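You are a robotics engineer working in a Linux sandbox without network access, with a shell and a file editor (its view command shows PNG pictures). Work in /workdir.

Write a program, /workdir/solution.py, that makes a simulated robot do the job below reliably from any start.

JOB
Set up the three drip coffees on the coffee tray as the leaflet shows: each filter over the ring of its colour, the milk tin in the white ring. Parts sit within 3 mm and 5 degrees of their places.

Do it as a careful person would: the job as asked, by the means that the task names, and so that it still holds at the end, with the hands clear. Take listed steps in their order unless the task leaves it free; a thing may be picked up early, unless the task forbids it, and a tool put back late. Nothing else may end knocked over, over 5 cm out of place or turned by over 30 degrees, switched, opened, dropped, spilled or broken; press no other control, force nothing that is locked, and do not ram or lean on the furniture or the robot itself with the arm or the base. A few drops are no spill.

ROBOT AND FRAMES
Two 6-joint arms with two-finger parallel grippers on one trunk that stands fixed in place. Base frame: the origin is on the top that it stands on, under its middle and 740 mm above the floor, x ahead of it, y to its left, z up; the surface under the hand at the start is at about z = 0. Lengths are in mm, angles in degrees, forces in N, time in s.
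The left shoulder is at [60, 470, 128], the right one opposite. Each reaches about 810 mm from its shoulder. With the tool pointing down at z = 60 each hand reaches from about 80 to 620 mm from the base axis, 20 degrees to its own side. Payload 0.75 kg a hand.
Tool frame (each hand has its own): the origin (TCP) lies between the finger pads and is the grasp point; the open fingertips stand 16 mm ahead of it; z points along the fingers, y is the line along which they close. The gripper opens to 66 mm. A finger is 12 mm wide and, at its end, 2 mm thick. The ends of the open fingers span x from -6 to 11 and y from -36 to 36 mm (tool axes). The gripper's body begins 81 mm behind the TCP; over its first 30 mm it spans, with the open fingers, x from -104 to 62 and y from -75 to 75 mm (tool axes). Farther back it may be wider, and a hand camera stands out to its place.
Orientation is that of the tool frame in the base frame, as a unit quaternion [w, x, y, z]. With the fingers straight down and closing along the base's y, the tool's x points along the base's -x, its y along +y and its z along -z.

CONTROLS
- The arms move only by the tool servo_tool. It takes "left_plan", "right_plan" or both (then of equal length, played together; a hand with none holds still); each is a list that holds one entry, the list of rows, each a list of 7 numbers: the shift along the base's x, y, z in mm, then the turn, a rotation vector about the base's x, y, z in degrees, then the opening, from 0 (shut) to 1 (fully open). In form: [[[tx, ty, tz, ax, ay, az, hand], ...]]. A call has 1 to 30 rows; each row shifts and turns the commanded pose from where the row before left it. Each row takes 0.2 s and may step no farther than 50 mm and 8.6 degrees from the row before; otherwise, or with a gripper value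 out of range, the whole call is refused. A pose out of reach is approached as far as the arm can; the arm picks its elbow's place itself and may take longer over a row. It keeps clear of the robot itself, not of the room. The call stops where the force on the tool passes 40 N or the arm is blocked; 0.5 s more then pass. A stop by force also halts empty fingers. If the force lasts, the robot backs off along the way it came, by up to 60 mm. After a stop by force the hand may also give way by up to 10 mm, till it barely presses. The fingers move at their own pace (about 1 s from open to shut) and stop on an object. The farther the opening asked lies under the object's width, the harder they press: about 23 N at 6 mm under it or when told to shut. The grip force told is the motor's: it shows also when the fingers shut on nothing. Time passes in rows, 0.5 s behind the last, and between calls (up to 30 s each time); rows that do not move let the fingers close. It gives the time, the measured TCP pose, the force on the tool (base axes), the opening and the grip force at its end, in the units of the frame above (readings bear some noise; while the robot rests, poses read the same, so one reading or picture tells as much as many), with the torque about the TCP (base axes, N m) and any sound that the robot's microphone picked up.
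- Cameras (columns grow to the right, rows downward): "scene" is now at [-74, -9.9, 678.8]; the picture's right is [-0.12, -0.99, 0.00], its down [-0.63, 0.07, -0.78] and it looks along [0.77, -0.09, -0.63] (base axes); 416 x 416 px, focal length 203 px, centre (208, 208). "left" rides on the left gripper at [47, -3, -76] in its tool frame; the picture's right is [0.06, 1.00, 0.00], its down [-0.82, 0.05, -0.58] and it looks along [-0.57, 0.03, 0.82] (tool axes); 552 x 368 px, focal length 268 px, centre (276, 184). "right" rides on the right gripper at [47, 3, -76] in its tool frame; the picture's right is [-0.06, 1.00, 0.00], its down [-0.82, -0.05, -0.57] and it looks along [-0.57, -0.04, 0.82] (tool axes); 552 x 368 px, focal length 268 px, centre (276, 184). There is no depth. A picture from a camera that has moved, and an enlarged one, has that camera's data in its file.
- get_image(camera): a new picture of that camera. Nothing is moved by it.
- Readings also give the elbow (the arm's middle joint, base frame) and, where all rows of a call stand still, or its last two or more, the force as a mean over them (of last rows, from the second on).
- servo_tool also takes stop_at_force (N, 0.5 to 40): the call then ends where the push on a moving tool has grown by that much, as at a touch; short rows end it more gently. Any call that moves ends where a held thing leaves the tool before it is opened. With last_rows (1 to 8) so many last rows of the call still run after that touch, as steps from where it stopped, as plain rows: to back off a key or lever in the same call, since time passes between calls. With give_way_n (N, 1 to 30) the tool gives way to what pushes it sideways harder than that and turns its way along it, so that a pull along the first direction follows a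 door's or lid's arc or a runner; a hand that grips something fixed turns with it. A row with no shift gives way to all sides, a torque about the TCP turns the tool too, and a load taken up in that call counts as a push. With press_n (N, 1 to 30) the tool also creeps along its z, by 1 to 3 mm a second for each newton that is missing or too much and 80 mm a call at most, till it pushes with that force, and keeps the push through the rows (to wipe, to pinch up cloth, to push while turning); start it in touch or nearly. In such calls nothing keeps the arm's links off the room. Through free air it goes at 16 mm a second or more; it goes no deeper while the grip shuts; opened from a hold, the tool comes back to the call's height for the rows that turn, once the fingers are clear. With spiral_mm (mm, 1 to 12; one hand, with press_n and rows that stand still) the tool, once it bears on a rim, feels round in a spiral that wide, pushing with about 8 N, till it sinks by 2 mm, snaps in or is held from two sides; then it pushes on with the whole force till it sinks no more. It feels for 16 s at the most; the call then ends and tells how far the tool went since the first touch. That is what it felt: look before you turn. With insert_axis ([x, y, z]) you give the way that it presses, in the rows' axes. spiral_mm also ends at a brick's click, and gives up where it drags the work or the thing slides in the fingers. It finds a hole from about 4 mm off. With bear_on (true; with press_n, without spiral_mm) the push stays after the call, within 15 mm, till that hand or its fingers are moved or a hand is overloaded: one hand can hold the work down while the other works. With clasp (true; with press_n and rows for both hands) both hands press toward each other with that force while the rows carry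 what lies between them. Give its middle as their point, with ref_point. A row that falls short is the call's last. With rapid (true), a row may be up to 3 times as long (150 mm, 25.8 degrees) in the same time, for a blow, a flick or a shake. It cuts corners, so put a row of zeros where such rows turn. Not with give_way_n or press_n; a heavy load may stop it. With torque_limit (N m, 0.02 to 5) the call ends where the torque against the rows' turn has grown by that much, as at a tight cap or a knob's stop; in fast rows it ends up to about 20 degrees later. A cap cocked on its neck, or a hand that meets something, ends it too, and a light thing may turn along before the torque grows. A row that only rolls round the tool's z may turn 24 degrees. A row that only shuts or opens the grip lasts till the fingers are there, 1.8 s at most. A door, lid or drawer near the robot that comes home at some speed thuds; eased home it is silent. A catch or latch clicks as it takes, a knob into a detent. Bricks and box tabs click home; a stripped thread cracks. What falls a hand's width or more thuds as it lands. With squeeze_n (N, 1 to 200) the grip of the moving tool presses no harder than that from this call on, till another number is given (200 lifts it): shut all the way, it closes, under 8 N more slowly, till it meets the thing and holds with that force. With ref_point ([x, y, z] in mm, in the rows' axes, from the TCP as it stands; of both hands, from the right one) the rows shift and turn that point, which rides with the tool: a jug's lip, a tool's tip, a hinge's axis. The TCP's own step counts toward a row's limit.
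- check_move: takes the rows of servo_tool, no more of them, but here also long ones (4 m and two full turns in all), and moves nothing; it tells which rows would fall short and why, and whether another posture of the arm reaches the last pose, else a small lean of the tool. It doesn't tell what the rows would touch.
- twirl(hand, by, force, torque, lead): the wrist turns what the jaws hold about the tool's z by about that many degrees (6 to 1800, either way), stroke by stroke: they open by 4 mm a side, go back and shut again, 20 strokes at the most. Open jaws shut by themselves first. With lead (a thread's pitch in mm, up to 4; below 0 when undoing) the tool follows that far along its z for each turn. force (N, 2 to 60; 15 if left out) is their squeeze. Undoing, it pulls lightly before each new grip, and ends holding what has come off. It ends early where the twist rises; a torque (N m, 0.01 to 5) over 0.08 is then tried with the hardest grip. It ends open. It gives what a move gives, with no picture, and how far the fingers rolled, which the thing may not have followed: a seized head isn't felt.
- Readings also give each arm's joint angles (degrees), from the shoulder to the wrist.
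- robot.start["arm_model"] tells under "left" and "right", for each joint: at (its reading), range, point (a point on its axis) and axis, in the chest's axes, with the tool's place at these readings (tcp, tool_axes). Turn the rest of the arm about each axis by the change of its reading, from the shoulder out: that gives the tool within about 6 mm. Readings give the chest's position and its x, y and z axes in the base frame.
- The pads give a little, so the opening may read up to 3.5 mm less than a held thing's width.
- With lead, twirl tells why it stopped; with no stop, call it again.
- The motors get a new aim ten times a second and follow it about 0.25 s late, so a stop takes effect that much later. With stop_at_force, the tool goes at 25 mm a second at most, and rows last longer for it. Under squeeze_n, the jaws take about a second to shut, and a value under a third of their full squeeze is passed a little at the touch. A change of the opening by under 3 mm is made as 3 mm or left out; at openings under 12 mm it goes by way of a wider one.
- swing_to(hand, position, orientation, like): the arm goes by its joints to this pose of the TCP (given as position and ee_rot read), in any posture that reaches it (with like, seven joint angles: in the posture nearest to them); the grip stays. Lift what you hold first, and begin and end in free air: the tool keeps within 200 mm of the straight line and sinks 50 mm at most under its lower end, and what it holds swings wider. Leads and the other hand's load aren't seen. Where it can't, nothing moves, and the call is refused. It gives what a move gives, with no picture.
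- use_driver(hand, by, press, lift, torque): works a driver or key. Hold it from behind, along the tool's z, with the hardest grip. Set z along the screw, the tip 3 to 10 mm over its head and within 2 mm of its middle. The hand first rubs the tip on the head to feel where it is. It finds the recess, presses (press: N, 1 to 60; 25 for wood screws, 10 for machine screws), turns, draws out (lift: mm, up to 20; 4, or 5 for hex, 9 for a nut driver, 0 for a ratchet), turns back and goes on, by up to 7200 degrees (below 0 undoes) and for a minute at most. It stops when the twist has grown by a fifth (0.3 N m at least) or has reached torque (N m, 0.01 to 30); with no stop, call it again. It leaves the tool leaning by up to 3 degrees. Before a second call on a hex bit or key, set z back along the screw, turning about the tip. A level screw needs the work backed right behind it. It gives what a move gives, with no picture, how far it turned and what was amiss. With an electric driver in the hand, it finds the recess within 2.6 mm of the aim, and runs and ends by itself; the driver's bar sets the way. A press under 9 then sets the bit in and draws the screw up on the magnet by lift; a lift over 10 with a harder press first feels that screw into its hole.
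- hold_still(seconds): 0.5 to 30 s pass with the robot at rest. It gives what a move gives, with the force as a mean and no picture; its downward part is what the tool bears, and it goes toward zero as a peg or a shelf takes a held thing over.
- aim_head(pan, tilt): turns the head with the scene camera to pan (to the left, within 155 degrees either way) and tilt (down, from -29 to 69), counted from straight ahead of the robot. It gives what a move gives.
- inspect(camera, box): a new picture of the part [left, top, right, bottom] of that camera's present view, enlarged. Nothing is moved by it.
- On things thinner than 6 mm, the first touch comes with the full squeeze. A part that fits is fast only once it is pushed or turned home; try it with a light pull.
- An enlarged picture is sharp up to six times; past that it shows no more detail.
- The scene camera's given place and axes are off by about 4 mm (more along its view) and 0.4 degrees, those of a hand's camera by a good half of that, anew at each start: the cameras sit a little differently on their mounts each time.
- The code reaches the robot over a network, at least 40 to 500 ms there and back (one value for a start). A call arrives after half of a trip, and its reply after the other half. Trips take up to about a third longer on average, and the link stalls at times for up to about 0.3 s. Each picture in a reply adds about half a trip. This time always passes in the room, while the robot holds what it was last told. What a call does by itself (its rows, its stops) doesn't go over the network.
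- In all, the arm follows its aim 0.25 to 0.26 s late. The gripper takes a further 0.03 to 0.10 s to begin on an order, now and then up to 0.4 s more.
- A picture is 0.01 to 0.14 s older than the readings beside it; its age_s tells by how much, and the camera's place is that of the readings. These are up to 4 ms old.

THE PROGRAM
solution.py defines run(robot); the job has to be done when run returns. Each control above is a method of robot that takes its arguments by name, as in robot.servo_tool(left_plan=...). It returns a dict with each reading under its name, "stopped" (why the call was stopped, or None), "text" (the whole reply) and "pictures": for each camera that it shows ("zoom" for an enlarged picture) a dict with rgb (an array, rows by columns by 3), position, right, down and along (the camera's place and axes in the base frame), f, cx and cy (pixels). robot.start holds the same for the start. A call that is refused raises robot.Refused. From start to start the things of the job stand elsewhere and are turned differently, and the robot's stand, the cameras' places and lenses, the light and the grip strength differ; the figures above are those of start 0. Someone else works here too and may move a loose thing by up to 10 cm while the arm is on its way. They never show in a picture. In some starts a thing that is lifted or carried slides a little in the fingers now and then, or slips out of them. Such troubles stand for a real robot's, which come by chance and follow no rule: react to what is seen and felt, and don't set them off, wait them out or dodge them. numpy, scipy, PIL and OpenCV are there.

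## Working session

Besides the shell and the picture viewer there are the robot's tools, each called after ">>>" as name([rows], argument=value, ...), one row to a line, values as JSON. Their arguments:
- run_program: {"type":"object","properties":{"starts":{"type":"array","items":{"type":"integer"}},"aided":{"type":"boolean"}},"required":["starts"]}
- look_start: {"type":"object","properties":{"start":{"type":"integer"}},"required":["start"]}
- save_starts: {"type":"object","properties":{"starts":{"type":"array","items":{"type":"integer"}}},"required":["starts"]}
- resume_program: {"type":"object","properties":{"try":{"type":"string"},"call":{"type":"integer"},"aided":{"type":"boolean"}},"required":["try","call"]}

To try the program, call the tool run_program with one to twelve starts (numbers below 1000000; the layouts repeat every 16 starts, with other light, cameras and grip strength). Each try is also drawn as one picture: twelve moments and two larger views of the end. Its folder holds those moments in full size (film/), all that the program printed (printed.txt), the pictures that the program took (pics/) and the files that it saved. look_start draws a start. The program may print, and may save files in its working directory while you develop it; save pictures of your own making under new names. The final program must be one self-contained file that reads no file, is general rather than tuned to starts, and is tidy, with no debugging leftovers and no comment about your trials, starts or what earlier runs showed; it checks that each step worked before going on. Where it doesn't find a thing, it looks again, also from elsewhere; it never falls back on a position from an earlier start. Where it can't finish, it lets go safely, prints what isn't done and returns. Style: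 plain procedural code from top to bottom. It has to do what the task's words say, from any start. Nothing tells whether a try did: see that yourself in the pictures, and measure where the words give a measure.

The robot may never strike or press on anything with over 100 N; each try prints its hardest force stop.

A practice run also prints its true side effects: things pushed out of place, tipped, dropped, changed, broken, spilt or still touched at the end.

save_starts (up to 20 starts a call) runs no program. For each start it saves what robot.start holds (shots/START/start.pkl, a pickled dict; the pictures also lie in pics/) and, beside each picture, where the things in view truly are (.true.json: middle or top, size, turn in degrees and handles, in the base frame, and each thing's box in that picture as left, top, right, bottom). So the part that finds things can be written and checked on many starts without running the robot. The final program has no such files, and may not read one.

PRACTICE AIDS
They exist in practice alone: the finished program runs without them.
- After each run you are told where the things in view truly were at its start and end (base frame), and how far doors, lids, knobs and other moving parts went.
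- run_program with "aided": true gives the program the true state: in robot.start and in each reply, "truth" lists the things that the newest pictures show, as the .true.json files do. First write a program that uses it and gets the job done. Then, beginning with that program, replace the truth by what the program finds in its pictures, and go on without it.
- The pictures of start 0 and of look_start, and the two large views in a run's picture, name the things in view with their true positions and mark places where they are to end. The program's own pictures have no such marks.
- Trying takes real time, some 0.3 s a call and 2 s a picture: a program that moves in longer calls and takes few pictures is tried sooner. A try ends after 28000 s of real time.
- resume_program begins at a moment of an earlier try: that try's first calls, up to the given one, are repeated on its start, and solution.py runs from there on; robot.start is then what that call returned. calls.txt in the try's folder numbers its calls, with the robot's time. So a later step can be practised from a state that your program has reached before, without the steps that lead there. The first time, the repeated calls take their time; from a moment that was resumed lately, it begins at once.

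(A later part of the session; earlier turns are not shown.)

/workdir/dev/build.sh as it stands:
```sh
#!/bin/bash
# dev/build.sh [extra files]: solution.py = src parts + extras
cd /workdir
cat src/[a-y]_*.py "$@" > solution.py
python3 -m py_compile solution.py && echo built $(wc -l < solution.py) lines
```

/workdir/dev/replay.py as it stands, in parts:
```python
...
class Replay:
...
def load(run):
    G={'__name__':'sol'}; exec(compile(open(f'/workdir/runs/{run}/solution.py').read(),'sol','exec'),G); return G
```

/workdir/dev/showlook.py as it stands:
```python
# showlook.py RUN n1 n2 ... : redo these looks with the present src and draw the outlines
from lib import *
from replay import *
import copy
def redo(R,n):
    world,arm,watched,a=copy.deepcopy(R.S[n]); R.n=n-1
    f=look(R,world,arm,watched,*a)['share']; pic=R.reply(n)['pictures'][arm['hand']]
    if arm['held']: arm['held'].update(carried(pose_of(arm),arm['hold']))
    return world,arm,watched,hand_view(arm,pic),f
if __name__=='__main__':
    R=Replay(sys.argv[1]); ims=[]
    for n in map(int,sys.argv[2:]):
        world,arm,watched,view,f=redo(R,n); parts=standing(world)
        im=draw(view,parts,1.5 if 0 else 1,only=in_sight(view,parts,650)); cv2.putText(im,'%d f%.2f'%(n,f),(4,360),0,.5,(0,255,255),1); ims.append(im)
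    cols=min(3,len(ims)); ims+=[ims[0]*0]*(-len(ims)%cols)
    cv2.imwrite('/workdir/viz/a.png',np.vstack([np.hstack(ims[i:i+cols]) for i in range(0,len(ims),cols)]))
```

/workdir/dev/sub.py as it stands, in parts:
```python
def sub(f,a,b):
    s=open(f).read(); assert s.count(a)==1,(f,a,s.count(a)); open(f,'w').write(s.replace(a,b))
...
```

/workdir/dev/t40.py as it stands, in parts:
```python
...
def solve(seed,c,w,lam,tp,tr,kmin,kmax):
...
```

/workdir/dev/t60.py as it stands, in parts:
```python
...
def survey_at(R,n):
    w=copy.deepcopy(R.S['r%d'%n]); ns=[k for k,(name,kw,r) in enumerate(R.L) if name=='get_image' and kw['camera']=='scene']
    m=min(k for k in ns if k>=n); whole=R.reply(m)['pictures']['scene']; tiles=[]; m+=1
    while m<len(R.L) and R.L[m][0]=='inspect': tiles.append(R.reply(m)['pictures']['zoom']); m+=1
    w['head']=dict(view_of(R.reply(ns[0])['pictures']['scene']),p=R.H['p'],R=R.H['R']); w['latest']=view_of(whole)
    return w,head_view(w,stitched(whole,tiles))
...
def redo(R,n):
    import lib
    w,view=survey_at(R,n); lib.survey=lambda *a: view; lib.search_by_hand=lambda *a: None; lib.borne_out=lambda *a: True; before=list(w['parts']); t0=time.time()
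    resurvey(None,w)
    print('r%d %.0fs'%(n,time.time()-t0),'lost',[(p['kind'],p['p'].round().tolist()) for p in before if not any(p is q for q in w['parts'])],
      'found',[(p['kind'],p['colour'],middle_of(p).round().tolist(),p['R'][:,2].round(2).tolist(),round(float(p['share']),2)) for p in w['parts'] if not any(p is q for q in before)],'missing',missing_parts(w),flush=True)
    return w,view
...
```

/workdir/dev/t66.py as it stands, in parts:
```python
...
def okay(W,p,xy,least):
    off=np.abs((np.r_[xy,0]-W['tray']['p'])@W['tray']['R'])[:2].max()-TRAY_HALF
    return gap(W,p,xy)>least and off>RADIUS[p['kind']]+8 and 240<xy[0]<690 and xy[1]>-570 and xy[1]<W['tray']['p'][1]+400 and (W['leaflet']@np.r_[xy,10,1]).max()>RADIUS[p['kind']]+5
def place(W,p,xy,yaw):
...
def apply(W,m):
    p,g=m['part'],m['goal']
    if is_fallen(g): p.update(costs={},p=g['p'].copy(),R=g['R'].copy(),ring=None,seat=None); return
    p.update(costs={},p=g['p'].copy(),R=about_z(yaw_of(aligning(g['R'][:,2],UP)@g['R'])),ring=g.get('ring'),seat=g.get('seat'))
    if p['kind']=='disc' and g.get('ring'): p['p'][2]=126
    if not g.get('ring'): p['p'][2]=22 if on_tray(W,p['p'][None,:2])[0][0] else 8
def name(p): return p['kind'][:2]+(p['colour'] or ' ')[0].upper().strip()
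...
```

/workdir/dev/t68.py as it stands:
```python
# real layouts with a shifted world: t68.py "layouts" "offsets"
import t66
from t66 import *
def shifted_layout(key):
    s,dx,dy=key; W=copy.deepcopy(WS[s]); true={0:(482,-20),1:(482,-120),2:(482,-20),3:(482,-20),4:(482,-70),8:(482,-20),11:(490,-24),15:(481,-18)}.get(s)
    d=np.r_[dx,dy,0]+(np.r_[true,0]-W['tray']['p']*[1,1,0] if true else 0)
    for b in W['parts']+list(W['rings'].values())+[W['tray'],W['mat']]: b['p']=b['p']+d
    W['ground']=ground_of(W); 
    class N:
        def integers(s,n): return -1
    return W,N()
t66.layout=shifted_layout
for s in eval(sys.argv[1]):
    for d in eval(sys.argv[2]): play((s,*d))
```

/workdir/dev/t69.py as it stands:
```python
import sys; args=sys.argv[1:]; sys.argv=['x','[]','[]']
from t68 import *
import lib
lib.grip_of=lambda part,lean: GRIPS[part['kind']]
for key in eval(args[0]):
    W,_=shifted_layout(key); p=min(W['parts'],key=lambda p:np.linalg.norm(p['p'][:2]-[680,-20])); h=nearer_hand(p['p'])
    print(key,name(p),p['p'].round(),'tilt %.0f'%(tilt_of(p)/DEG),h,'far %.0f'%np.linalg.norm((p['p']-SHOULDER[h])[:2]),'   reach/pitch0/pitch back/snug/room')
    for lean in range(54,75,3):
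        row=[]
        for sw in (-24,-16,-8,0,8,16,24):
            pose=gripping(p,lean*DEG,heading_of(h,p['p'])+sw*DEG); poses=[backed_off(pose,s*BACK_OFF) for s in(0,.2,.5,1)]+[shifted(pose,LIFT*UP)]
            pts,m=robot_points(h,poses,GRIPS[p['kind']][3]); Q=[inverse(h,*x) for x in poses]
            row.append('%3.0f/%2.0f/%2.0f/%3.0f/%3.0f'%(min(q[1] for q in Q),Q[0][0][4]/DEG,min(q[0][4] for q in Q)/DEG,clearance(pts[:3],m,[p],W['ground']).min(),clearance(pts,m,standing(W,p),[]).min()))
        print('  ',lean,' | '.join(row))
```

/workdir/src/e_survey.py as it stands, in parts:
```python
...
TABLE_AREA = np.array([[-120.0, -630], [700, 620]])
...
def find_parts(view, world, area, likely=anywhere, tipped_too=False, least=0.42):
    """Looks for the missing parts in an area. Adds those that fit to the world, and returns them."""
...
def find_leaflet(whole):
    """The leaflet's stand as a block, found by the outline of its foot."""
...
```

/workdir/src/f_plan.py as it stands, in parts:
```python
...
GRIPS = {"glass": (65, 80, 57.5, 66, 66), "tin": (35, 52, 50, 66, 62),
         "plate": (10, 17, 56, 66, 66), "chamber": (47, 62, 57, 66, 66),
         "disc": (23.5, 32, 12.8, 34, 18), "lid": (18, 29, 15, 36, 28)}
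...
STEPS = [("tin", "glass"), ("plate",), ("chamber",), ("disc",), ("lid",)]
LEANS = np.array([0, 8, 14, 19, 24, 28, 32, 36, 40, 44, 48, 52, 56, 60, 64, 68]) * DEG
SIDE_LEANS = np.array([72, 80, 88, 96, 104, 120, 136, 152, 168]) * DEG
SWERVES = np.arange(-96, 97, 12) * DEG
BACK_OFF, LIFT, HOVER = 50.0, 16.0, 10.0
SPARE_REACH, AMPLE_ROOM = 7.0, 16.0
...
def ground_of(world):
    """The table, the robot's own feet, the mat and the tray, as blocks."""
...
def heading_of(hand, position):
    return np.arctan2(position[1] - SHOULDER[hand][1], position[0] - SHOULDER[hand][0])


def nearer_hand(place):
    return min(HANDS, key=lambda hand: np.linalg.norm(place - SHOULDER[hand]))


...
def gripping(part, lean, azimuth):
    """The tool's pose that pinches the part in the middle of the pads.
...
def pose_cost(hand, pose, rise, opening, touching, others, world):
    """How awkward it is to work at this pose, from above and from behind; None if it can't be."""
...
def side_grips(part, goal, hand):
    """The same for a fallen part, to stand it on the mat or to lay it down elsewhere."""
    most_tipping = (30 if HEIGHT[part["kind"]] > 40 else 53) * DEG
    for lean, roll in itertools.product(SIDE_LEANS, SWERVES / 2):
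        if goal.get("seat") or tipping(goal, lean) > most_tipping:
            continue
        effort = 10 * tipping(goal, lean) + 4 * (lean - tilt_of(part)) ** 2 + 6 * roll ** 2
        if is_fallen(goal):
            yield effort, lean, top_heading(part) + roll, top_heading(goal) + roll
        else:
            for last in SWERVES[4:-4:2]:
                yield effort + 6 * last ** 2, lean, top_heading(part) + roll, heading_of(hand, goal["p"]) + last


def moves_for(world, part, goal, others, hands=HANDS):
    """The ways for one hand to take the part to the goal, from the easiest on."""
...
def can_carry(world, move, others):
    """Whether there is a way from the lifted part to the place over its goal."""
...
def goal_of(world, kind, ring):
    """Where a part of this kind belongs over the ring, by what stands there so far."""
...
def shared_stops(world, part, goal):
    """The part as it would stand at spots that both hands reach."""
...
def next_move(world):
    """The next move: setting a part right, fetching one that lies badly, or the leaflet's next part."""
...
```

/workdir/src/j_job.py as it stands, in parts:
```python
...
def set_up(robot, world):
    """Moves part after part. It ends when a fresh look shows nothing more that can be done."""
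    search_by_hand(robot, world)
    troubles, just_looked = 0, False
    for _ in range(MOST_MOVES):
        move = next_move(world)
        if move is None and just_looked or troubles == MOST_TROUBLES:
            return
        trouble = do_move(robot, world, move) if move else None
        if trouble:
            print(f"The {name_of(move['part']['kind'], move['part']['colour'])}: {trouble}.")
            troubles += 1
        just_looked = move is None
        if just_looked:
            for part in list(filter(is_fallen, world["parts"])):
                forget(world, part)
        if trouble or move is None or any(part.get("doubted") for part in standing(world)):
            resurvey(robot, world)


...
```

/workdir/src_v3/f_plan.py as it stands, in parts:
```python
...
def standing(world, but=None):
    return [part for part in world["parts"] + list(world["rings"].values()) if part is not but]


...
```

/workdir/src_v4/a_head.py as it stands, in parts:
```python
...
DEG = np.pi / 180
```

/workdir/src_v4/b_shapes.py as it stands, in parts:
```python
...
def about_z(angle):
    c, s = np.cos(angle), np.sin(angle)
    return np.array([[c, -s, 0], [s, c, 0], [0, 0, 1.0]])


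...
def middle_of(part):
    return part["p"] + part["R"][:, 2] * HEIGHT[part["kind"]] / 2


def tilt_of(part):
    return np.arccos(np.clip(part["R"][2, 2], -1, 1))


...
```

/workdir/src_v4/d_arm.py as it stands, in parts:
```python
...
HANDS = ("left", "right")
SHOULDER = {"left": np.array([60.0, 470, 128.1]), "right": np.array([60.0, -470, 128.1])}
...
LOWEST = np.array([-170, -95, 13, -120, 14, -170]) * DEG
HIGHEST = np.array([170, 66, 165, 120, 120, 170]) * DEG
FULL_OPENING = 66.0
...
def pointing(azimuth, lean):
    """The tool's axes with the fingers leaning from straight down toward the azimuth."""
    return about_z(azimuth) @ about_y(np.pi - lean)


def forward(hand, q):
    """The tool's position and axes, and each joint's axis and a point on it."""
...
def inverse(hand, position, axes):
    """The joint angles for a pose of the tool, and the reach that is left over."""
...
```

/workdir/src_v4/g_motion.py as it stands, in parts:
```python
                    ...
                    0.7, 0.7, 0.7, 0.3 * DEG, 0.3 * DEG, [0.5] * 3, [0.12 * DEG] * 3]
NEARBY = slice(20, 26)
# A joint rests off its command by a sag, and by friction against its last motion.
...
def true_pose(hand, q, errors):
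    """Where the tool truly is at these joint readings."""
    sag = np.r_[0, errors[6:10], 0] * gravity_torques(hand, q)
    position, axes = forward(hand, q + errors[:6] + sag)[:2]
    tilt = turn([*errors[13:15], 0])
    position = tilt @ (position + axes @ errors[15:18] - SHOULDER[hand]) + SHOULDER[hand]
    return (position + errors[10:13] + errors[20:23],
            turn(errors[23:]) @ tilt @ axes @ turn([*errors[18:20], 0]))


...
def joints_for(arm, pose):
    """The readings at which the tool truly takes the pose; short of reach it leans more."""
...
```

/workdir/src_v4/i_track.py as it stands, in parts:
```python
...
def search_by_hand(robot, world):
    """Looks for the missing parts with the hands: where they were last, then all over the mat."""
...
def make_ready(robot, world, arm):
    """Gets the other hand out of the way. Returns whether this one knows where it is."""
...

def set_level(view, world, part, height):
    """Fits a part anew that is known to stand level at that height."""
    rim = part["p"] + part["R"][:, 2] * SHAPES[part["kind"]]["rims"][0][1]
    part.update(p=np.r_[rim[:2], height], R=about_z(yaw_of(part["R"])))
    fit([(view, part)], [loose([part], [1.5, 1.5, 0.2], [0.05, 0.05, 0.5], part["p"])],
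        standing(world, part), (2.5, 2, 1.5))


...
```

```bash
cd /workdir/dev; python3 - <<'E'
from sub import *
f='../src/f_plan.py'
sub(f,'''LEANS = np.array([0, 8, 14, 19, 24, 28, 32, 36, 40, 44, 48, 52, 56, 60, 64, 68]) * DEG
SIDE_LEANS = np.array([72, 80, 88, 96, 104, 120, 136, 152, 168]) * DEG
SWERVES = np.arange(-96, 97, 12) * DEG
''','''LEANS = np.r_[0, 8, 14, 19, 24:52:4, 52:74:3] * DEG
SIDE_LEANS = np.array([74, 80, 88, 96, 104, 120, 136, 152, 168]) * DEG
SWERVES = np.r_[-96:-24:12, -24:24:8, 24:97:12] * DEG
''')
sub(f,'for last in SWERVES[4:-4:2]:','for last in np.arange(-48, 49, 24) * DEG:')
f='../src/i_track.py'
sub(f,'''def set_level(''','''def measure_reach(robot, world):
    """Gets both hands' bearings, and shifts the map to lie as far away as the arms find it."""
    ways, gains = [], []
    for hand, arm in world["arms"].items():
        make_ready(robot, world, arm)
        heading = heading_of(hand, world["tray"]["p"] + [180, 0, 0])
        pose = SHOULDER[hand] + about_z(heading) @ [720, 0, -100], pointing(heading, 60 * DEG)
        read = forward(hand, joints_for(arm, pose))[:2]
        ways.append(about_z(heading)[:2, 0])
        gains.append(inverse(hand, *read)[1] - inverse(hand, *pose)[1])
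    shift = np.r_[np.clip(-np.linalg.solve(ways, gains), -20, 20), 0]
    for body in standing(world) + [world["tray"], world["mat"], world["head"]]:
        body["p"] = body["p"] + shift
    for arm in world["arms"].values():
        arm["errors"][SHOULDER_SHIFT] += shift
    world["leaflet"], world["ground"] = find_leaflet(world["head"]), ground_of(world)


def set_level(''')
f='../src/g_motion.py'
sub(f,'NEARBY = slice(20, 26)','SHOULDER_SHIFT, NEARBY = slice(10, 13), slice(20, 26)')
sub(f,'position + errors[10:13] + errors[20:23]','position + errors[SHOULDER_SHIFT] + errors[20:23]')
f='../src/j_job.py'
sub(f,'''    search_by_hand(robot, world)
    troubles''','''    measure_reach(robot, world)
    search_by_hand(robot, world)
    troubles''')
E
export OMP_NUM_THREADS=1; (timeout 560 python3 t68.py "[2,11,8]" "[(0,0),(4,3),(8,6)]" > /tmp/p0.txt 2>&1 & (timeout 560 python3 t66.py "[26,28,32,36,21,27]";python3 t68.py "[1]" "[(4,3),(10,8)]")  > /tmp/p1.txt 2>&1; wait); cat /tmp/p0.txt /tmp/p1.txt | cut -c1-290
```

```text
(2, 0, 0) t19 n19 liR(667,-22)>(553,-171) r70 c58 | liT(502,237)>(482,-20) l28 c16 | liT(482,-20)>(553,-369) r19 c10
(2, 4, 3) t34 n17 liT(506,240)>(486,-17) l28 c17 | liT(486,-17)>(557,-366) r19 c11 | STUCK [('liR', [671.0, -19.0])]
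(2, 8, 6) t32 n17 liT(510,243)>(490,-14) l28 c17 | liT(490,-14)>(561,-363) r24 c12 | STUCK [('liR', [675.0, -16.0])]
(11, 0, 0) t20 n17 plG(662,-20)>(524,-175) r55 c41
(11, 4, 3) t20 n18 plG(666,-17)>(528,-172) r58 c65 | chR(410,139)>(497,277) l0 c14
(11, 8, 6) t35 n9 chR(414,142)>(482,244) l0 c14 | di(493,144)>(498,-18) l28 c15 | di(498,-18)>(532,-169) r24 c16 | STUCK [('plG', [671.0, -15.0]), ('chG', [411.0, -176.0]), ('chR', [483.0, 245.0])]
(8, 0, 0) t31 n19 liR(661,-22)>(573,-224) r52 c26 | liT(501,237)>(482,-20) l28 c14 | liT(482,-20)>(538,-369) r19 c8
(8, 4, 3) t32 n19 liR(665,-19)>(577,-221) r55 c30 | liT(505,240)>(486,-17) l28 c15 | liT(486,-17)>(542,-366) r19 c9
(8, 8, 6) t31 n19 liR(669,-16)>(581,-218) r58 c36 | liT(509,243)>(490,-14) l28 c16 | liT(490,-14)>(546,-363) r19 c10
26 t71 n20 PUSH chR[338. 135.] | chR(337,134)>(364,92) l0 c24 | chR(364,92)>(472,-80) l40 c16 | chR(472,-80)>(546,-411) r14 c6 | liT(484,177)>(472,-80) l36 c15 | liT(472,-80)>(581,-231) r8 c6 | STUCK [('liR', [671.0, 1.0])]
28 t59 n17 liT(500,249)>(481,-15) l28 c16 | liT(481,-15)>(519,-364) r28 c11 | PUSH gl[ 424. -382.] | STUCK [('liR', [676.0, -19.0])]
32 t42 n8 liT(593,335)>(487,-8) l24 c16 | liT(487,-8)>(380,-358) r24 c10 | STUCK [('plG', [678.0, 27.0]), ('chG', [384.0, -174.0]), ('chT', [505.0, -403.0])]
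36 t36 n20 liR(672,17)>(472,-67) l70 c52 | liR(472,-67)>(545,-416) r14 c4 | liT(508,188)>(472,-67) l36 c15 | liT(472,-67)>(617,-398) r14 c7 | PUSH di[ 426. -231.]
21 t67 n8 di(682,-103)>(484,-12) r52 c31 | di(484,-12)>(375,231) l28 c9 | PUSH gl[498. 327.] | STUCK [('plG', [667.0, -5.0]), ('chR', [399.0, 147.0]), ('chT', [528.0, -405.0])]
27 t46 n8 PUSH liT[507. 195.] | liT(506,194)>(495,-19) l28 c16 | liT(495,-19)>(563,-369) r19 c10 | STUCK [('plG', [668.0, -17.0]), ('chG', [412.0, -166.0]), ('chR', [387.0, 131.0])]
(1, 4, 3) t44 n21 chR(400,41)>(378,56) l8 c13 | liT(596,137)>(486,-117) l48 c20 | liT(486,-117)>(612,-321) r8 c5 | liR(668,-35)>(486,-117) r70 c55 | liR(486,-117)>(432,-429) r8 c6
(1, 10, 8) t52 n20 chR(406,46)>(618,-316) r24 c14 | liT(602,142)>(384,61) l24 c17 | liR(674,-30)>(492,-112) r73 c63 | liR(492,-112)>(438,-424) r8 c6
```

```bash
cd /workdir/dev; grep -A9 "MOVE.*lid:red \[6" ../runs/023_start114/notes.txt | cut -c1-170 | head -12; cat > t71.py <<'E'
import sys; args=sys.argv[1:]; sys.argv=['x','[]','[]']
from t68 import *
import lib
for key in eval(args[0]):
    W,_=shifted_layout(key); p=min(W['parts'],key=lambda p:np.linalg.norm(p['p'][:2]-[680,-20])); h=nearer_hand(p['p'])
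    print(key,name(p),p['p'].round(),'tilt %.0f'%(tilt_of(p)/DEG),h,'far %.0f'%np.linalg.norm((p['p']-SHOULDER[h])[:2]))
    T=[]
    for h in HANDS:
      for lean in LEANS[-8:]:
        for sw in SWERVES:
            c=pose_cost(h,gripping(p,lean,heading_of(h,p['p'])+sw),LIFT,GRIPS[p['kind']][3],[p],standing(W,p),W)
            if c is not None: T.append((h[0],round(lean/DEG),round(sw/DEG),round(c)))
    print('  takes',T)
    goal=goal_of(W,p['kind'],p['colour'])
    for stop in shared_stops(W,p,goal):
        ms=list(itertools.islice(moves_for(W,p,stop,standing(W,p)),0,6))
        print('  ',stop['p'].round(),[(m['hand'][0],round(m['lean']/DEG),round(m['cost']),can_carry(W,m,standing(W,p))) for m in ms])
E
OMP_NUM_THREADS=1 python3 t71.py "[(2,4,3),(2,8,6),(11,8,6)]"
```

```text
 64 MOVE t150 lid:red [664. -21.   7.] -> [ 551. -171.   15.] right lean 68 take 0 put 24 cost 53
 66    look f0.73 d[-0.2 -0.6 -1. ] [-0.2  0.1 -0. ] lid 0.76 [-0.4  0.5  0.3] [ 0.   0.1 -0. ]
 72    ease 5 [-0.   0.2 -0.6] tilt 0.8
 75    look f0.65 d[0.4 0.3 1.8] [ 0.2 -0.2 -0. ] held 0.55 [-0.3 -0.7 -0.5] [ 0.5 -1.  -1.3] w14.7
 78    look f0.73 d[-0.3  0.4  0.2] [ 0.3  0.1 -0. ] held 0.64 [ 0.   0.1 -0.2] [-0.1 -0.2  0.2] w14.7
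 80    ease 2 [-0.3  0.7  0.3] tilt 0.7
 83    look f0.82 d[ 0.3 -0.1  0.2] [ 0.1 -0.  -0. ] lid 0.75 [-1.1  0.9  0.3] [0.2 0.2 0. ]
 83 MOVE t194 tin: [668. 255.   5.] -> white left lean 40 take 0 put 0 cost 7
 88    look f0.79 d[ 0.1  0.8 -1.7] [ 0.1  0.1 -0. ] tin 0.89 [-0.7 -0.5  0.9] [-0.4 -0.1  0.1]
 94    ease 5 [-0.6 -0.4 -1.6] tilt 0.2
(2, 4, 3) liR [671. -19.   6.] tilt 18 right far 760
  takes []
   [486. -17.  22.] []
   [432. 192.   8.] []
   [ 432. -240.    8.] []
   [612. 137.   8.] []
(2, 8, 6) liR [675. -16.   6.] tilt 18 right far 765
  takes []
   [490. -14.  22.] []
   [436. 195.   8.] []
   [ 436. -237.    8.] []
   [616. 140.   8.] []
(11, 8, 6) plG [671. -15.   8.] tilt 0 right far 762
  takes []
   [498. -18.  22.] []
   [ 497. -170.    8.] []
   [ 514. -188.    8.] []
   [465. 245.   8.] []
```

```bash
cd /workdir/dev; sed -i 's/for lean in range(54,75,3)/for lean in range(52,80,3)/; s/%3.0f\/%2.0f\/%2.0f\/%3.0f\/%3.0f/%3.0f\/%2.0f\/%4.0f\/%3.0f\/%3.0f/; s/Q\[0\]\[0\]\[4\]\/DEG,min(q\[0\]\[4\] for q in Q)\/DEG/min(q[0][4] for q in Q)\/DEG,max(abs(q[0][3]) for q in Q)\/DEG/' t69.py; OMP_NUM_THREADS=1 python3 t69.py "[(2,4,3),(11,8,6)]"; python3 - <<'E'
import pickle
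S=pickle.load(open('/workdir/shots/2/start.pkl','rb')) if __import__('os').path.exists('/workdir/shots/2/start.pkl') else None
print([ (j.get('range'),j.get('at')) for j in S['arm_model']['right']['joints']] if S and 'joints' in S['arm_model']['right'] else S and S['arm_model']['right'])
E
```

```text
(2, 4, 3) liR [671. -19.   6.] tilt 18 right far 760    reach/pitch0/pitch back/snug/room
   52 -59/64/  14/  5/ 16 | -50/61/   6/  5/ 16 | -45/59/   2/  5/ 16 | -43/58/  11/  5/ 16 | -45/59/  20/  5/ 16 | -50/61/  28/  5/ 16 | -59/65/  35/  5/ 16
   55 -50/61/  16/  5/ 16 | -41/58/   8/  5/ 16 | -35/56/   1/  5/ 16 | -34/55/  11/  5/ 16 | -36/56/  21/  5/ 16 | -41/58/  29/  5/ 16 | -51/62/  37/  5/ 13
   58 -42/58/  18/  5/ 16 | -32/55/  10/  5/ 16 | -27/49/   0/  5/ 16 | -25/46/  12/  5/ 16 | -27/50/  23/  5/ 16 | -33/55/  31/  5/ 14 | -43/59/  40/  5/  9
   61 -34/56/  21/  5/ 16 | -24/46/  13/  5/ 16 | -18/39/   1/  5/ 16 | -16/38/  14/  5/ 16 | -18/41/  28/  5/ 16 | -25/49/  37/  5/ 10 | -35/56/  42/  5/  5
   64 -27/51/  25/  5/ 14 | -16/38/  17/  5/ 14 | -10/32/   3/  5/ 14 |  -8/30/  16/  5/ 16 | -10/34/  33/  5/ 12 | -17/42/  43/  5/  5 | -28/53/  47/  5/ -0
   67 -20/43/  31/  5/ 10 |  -9/32/  23/  5/ 10 |  -2/25/   5/  5/ 10 |  -0/23/  19/  5/ 12 |  -3/28/  40/  5/  8 |  -9/36/  50/  5/  0 | -21/47/  54/  5/ -5
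   70 -14/38/  38/  4/  4 |  -2/27/  30/  4/  4 |   5/19/  10/  4/  4 |   7/17/  24/  4/  7 |   4/23/  49/  4/ 16 |  -3/32/  59/  4/ -4 | -14/43/  62/  4/-10
   73  -8/34/  46/  3/ -1 |   4/22/  40/  2/ -1 |  11/13/  18/ -1/ -2 |  13/12/  34/ -1/  2 |  11/19/  62/ -1/ 14 |   3/30/  69/  2/ 16 |  -8/40/  70/ -0/-15
   76  -3/31/  55/ -2/ -3 |   9/19/  54/ -3/ -5 |  16/ 8/  36/ -4/ -4 |  19/ 7/  55/ -4/ -3 |  16/17/  78/ -2/ 12 |   9/28/  80/ -1/ 16 |  -4/39/  78/ -5/-20
   79   2/30/  65/ -7/ -7 |  14/18/  70/ -8/ -7 |  21/ 6/  77/ -9/ -7 |  24/ 5/ 105/ -9/ -6 |  21/16/  97/ -7/ 10 |  13/26/  91/ -6/ 14 |   1/37/  86/ -9/-12
(11, 8, 6) plG [671. -15.   8.] tilt 0 right far 762    reach/pitch0/pitch back/snug/room
   52 -14/41/  39/  0/ -4 |  -4/32/  34/  0/ -4 |   2/25/  21/  0/ -4 |   4/22/   0/  0/ -4 |   2/25/  20/  0/  2 |  -4/32/  33/  0/ 10 | -14/41/  39/  0/  9
   55  -8/37/  47/  0/ -7 |   2/27/  42/  0/ -7 |   8/20/  28/  0/ -7 |  10/16/   0/  0/ -7 |   8/19/  28/  0/ -1 |   2/27/  42/  0/ 13 |  -8/37/  47/  0/  4
   58  -3/34/  55/ -3/ -7 |   8/24/  53/ -3/ -7 |  14/15/  40/ -3/ -7 |  16/10/   0/ -3/ -7 |  14/15/  40/ -3/ -3 |   8/24/  53/ -3/  9 |  -3/34/  55/  0/ -2
   61   2/32/  65/ -9/ -7 |  13/21/  66/ -9/ -7 |  20/11/  61/ -9/ -7 |  22/ 4/   1/ -9/ -7 |  20/11/  61/ -9/ -4 |  13/21/  66/ -9/  5 |   2/32/  64/ -2/  4
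   64   7/31/  74/-15/ -7 |  18/21/  81/-15/ -7 |  25/10/  91/-15/ -7 |  27/ 1/ 178/-15/ -7 |  25/10/  91/-15/ -4 |  18/20/  81/-10/  3 |   7/31/  74/ -6/  1
   67  10/31/  84/-21/ -7 |  22/20/  96/-21/ -7 |  29/10/ 118/-21/ -7 |  32/ 0/ 180/-21/ -7 |  29/10/ 118/-18/ -4 |  22/20/  96/-14/ -1 |  11/30/  84/ -8/ -3
   70  14/30/  93/-27/ -7 |  25/20/ 109/-27/ -7 |  33/10/ 135/-27/ -7 |  35/ 1/ 180/-26/ -7 |  33/10/ 135/-23/ -4 |  25/20/ 109/-19/ -6 |  14/30/  93/-12/ -7
   73  16/30/ 102/-32/ -7 |  28/21/ 119/-32/ -7 |  36/12/ 145/-31/ -7 |  38/ 6/ 180/-29/ -7 |  36/12/ 145/-26/ -5 |  28/20/ 119/-21/ -7 |  16/30/ 102/-18/ -7
   76  18/31/ 109/-32/ -7 |  30/22/ 127/-32/ -7 |  38/14/ 151/-32/ -7 |  40/11/ 180/-32/ -7 |  38/14/ 151/-30/ -7 |  30/22/ 127/-22/ -7 |  18/31/ 109/-22/ -7
   79  19/32/ 115/-30/ -7 |  31/24/ 133/-30/ -7 |  39/18/ 155/-30/ -9 |  42/15/ 180/-30/ -9 |  39/18/ 155/-29/ -7 |  31/24/ 133/-27/ -7 |  19/32/ 115/-27/ -7
{'at': [49.61, 4.33, 0.0, 72.96, 0.09, 103.81, 49.34], 'range': [[-175.0, 175.0], [-104.0, 70.0], [0.0, 0.0], [2.0, 178.0], [-175.0, 175.0], [-105.0, 126.0], [-175.0, 175.0]], 'point': [[60.0, -470.0, -48.0], [60.0, -470.0, 0.0], [60.0, -470.0, 0.0], [113.2, -407.5, 294.7], [239.6, -258.9, 338.7], [302.8, -184.6, 360.7], [301.4, -186.1, 255.9]], 'axis': [[0.0, 0.0, 1.0], [-0.7616, 0.648, 0.0], [0.0, 0.0, 0.0], [-0.7616, 0.648, 0.0], [0.6322, 0.743, 0.2199], [-0.7618, 0.6478, 0.0015], [-0.0136, -0.0137, -0.9998]], 'slides': [False, False, False, False, False, False, False], 'tcp': [300.2, -187.3, 161.0], 'tool_axes': [[-0.9999, -0.0042, 0.0128], [-0.0044, 0.9999, -0.0136], [-0.0128, -0.0137, -0.9998]]}
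```

```bash
cd /workdir/dev; sed -i 's/HIGHEST = np.array(\[170, 66,/HIGHEST = np.array([170, 69,/' ../src/d_arm.py; export OMP_NUM_THREADS=1; python3 t71.py "[(2,0,0),(2,4,3),(2,8,6),(11,0,0),(11,4,3),(11,8,6)]" | grep -v "^   \["; python3 - <<'E'
from lib import *
from replay import *
for r in ('023_start114','023_start107','020_start107','020_start104'):
    R=Replay(r); Q=np.array([x[2][h+'_joint angles'] for x in R.L for h in HANDS if h+'_joint angles' in x[2]])
    print(r,Q.min(0),Q.max(0))
E
```

```text
(2, 0, 0) liR [667. -22.   6.] tilt 18 right far 755
  takes [('r', 67, 0, 12), ('r', 70, -8, 13), ('r', 70, 0, 8), ('r', 70, 8, 6), ('r', 73, 8, 12)]
(2, 4, 3) liR [671. -19.   6.] tilt 18 right far 760
  takes [('r', 70, -8, 19), ('r', 70, 0, 10), ('r', 73, 8, 14)]
(2, 8, 6) liR [675. -16.   6.] tilt 18 right far 765
  takes []
(11, 0, 0) plG [663. -21.   8.] tilt 0 right far 752
  takes [('r', 52, 16, 10), ('r', 55, 16, 5), ('r', 58, 16, 23), ('r', 58, 24, 9), ('r', 61, 24, 23)]
(11, 4, 3) plG [667. -18.   8.] tilt 0 right far 757
  takes [('r', 55, 16, 7), ('r', 58, 16, 24)]
(11, 8, 6) plG [671. -15.   8.] tilt 0 right far 762
  takes [('r', 58, 16, 26)]
023_start114 [ -10.4  -21.6    0.    21.6  -47.    20.6 -105. ] [ 65.3  66.8   0.  136.9  79.9 118.7 100.3]
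023_start107 [ -0.7 -21.7   0.   23.1 -37.2  12.9 -94.7] [ 56.6  68.3   0.  142.8  61.4 113.   95.6]
020_start107 [ -1.  -28.2   0.   17.9 -14.5  13.1 -95.2] [ 51.8  68.2   0.  142.7  59.  113.   67.6]
020_start104 [ -13.2  -38.3    0.    33.3 -108.    13.8  -92.6] [ 66.5  62.9   0.  158.8  57.7 114.2 139.1]
```

```bash
cd /workdir/dev; cat > t72.py <<'E'
from t60 import *
from showlook import redo as redo_look
from t66 import apply,name
def plan(w,n=3):
    w['leaflet']=find_leaflet(w['head']) if 'head' in w else w['leaflet']
    for k in range(n):
        m=next_move(w)
        if m is None: print('   NONE'); break
        print('   ',name(m['part']),m['goal'].get('ring') or m['goal']['p'].round(),m['hand'],round(m['lean']/DEG),round(m['cost']),flush=True); apply(w,m)
if sys.argv[1]=='a':
    R=Replay('023_start111'); w,view=redo(R,397); plan(w,1)
    w,arm,_,view,f=redo_look(R,451); c=np.array([540,262]); t0=time.time()
    F=find_parts(view,w,np.clip([c-150,c+150],*TABLE_AREA),anywhere,True,0.3); print([(p['kind'],middle_of(p).round().tolist(),p['R'][:,2].round(2).tolist(),round(float(p['share']),2)) for p in F],time.time()-t0); plan(w,1)
else:
    R=Replay('023_start113'); head=survey_at(R,173)[0]['head']
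    for n in (247,302):
        w,arm,_,view,f=redo_look(R,n); w['head']=head; plan(w)
E
export OMP_NUM_THREADS=1; python3 t72.py a > /tmp/a.txt 2>&1 & python3 t72.py b; wait; cat /tmp/a.txt
```

```text
    chG [ 399. -446.    8.] right 0 0
    gl [ 398. -284.   14.] right 74 12
    liR [ 579. -445.   14.] right 67 67
    gl [ 398. -284.   14.] right 74 12
    liR [ 380. -374.   14.] right 67 66
    gl red right 0 0
r397 98s lost [] found [('chamber', 'red', [593.0, 314.0, 44.0], [0.02, -0.26, 0.96], 1.02)] missing []
    chR red left 40 7
[('chamber', [594.0, 314.0, 44.0], [0.02, -0.27, 0.96], 0.71)] 21.771191120147705
    chR red left 40 7
```

```bash
cd /workdir; dev/build.sh dev/x_log.py; cd dev; sed -i "s/    return gap(W,p,xy)>least and/    return min(np.linalg.norm(xy-SHOULDER[h][:2]) for h in HANDS)<755 and gap(W,p,xy)>least and/" t66.py; OMP_NUM_THREADS=1 nohup nice python3 t66.py "range(100,180)" > /tmp/p0.txt 2>&1 &
```

```text
built 2448 lines
```

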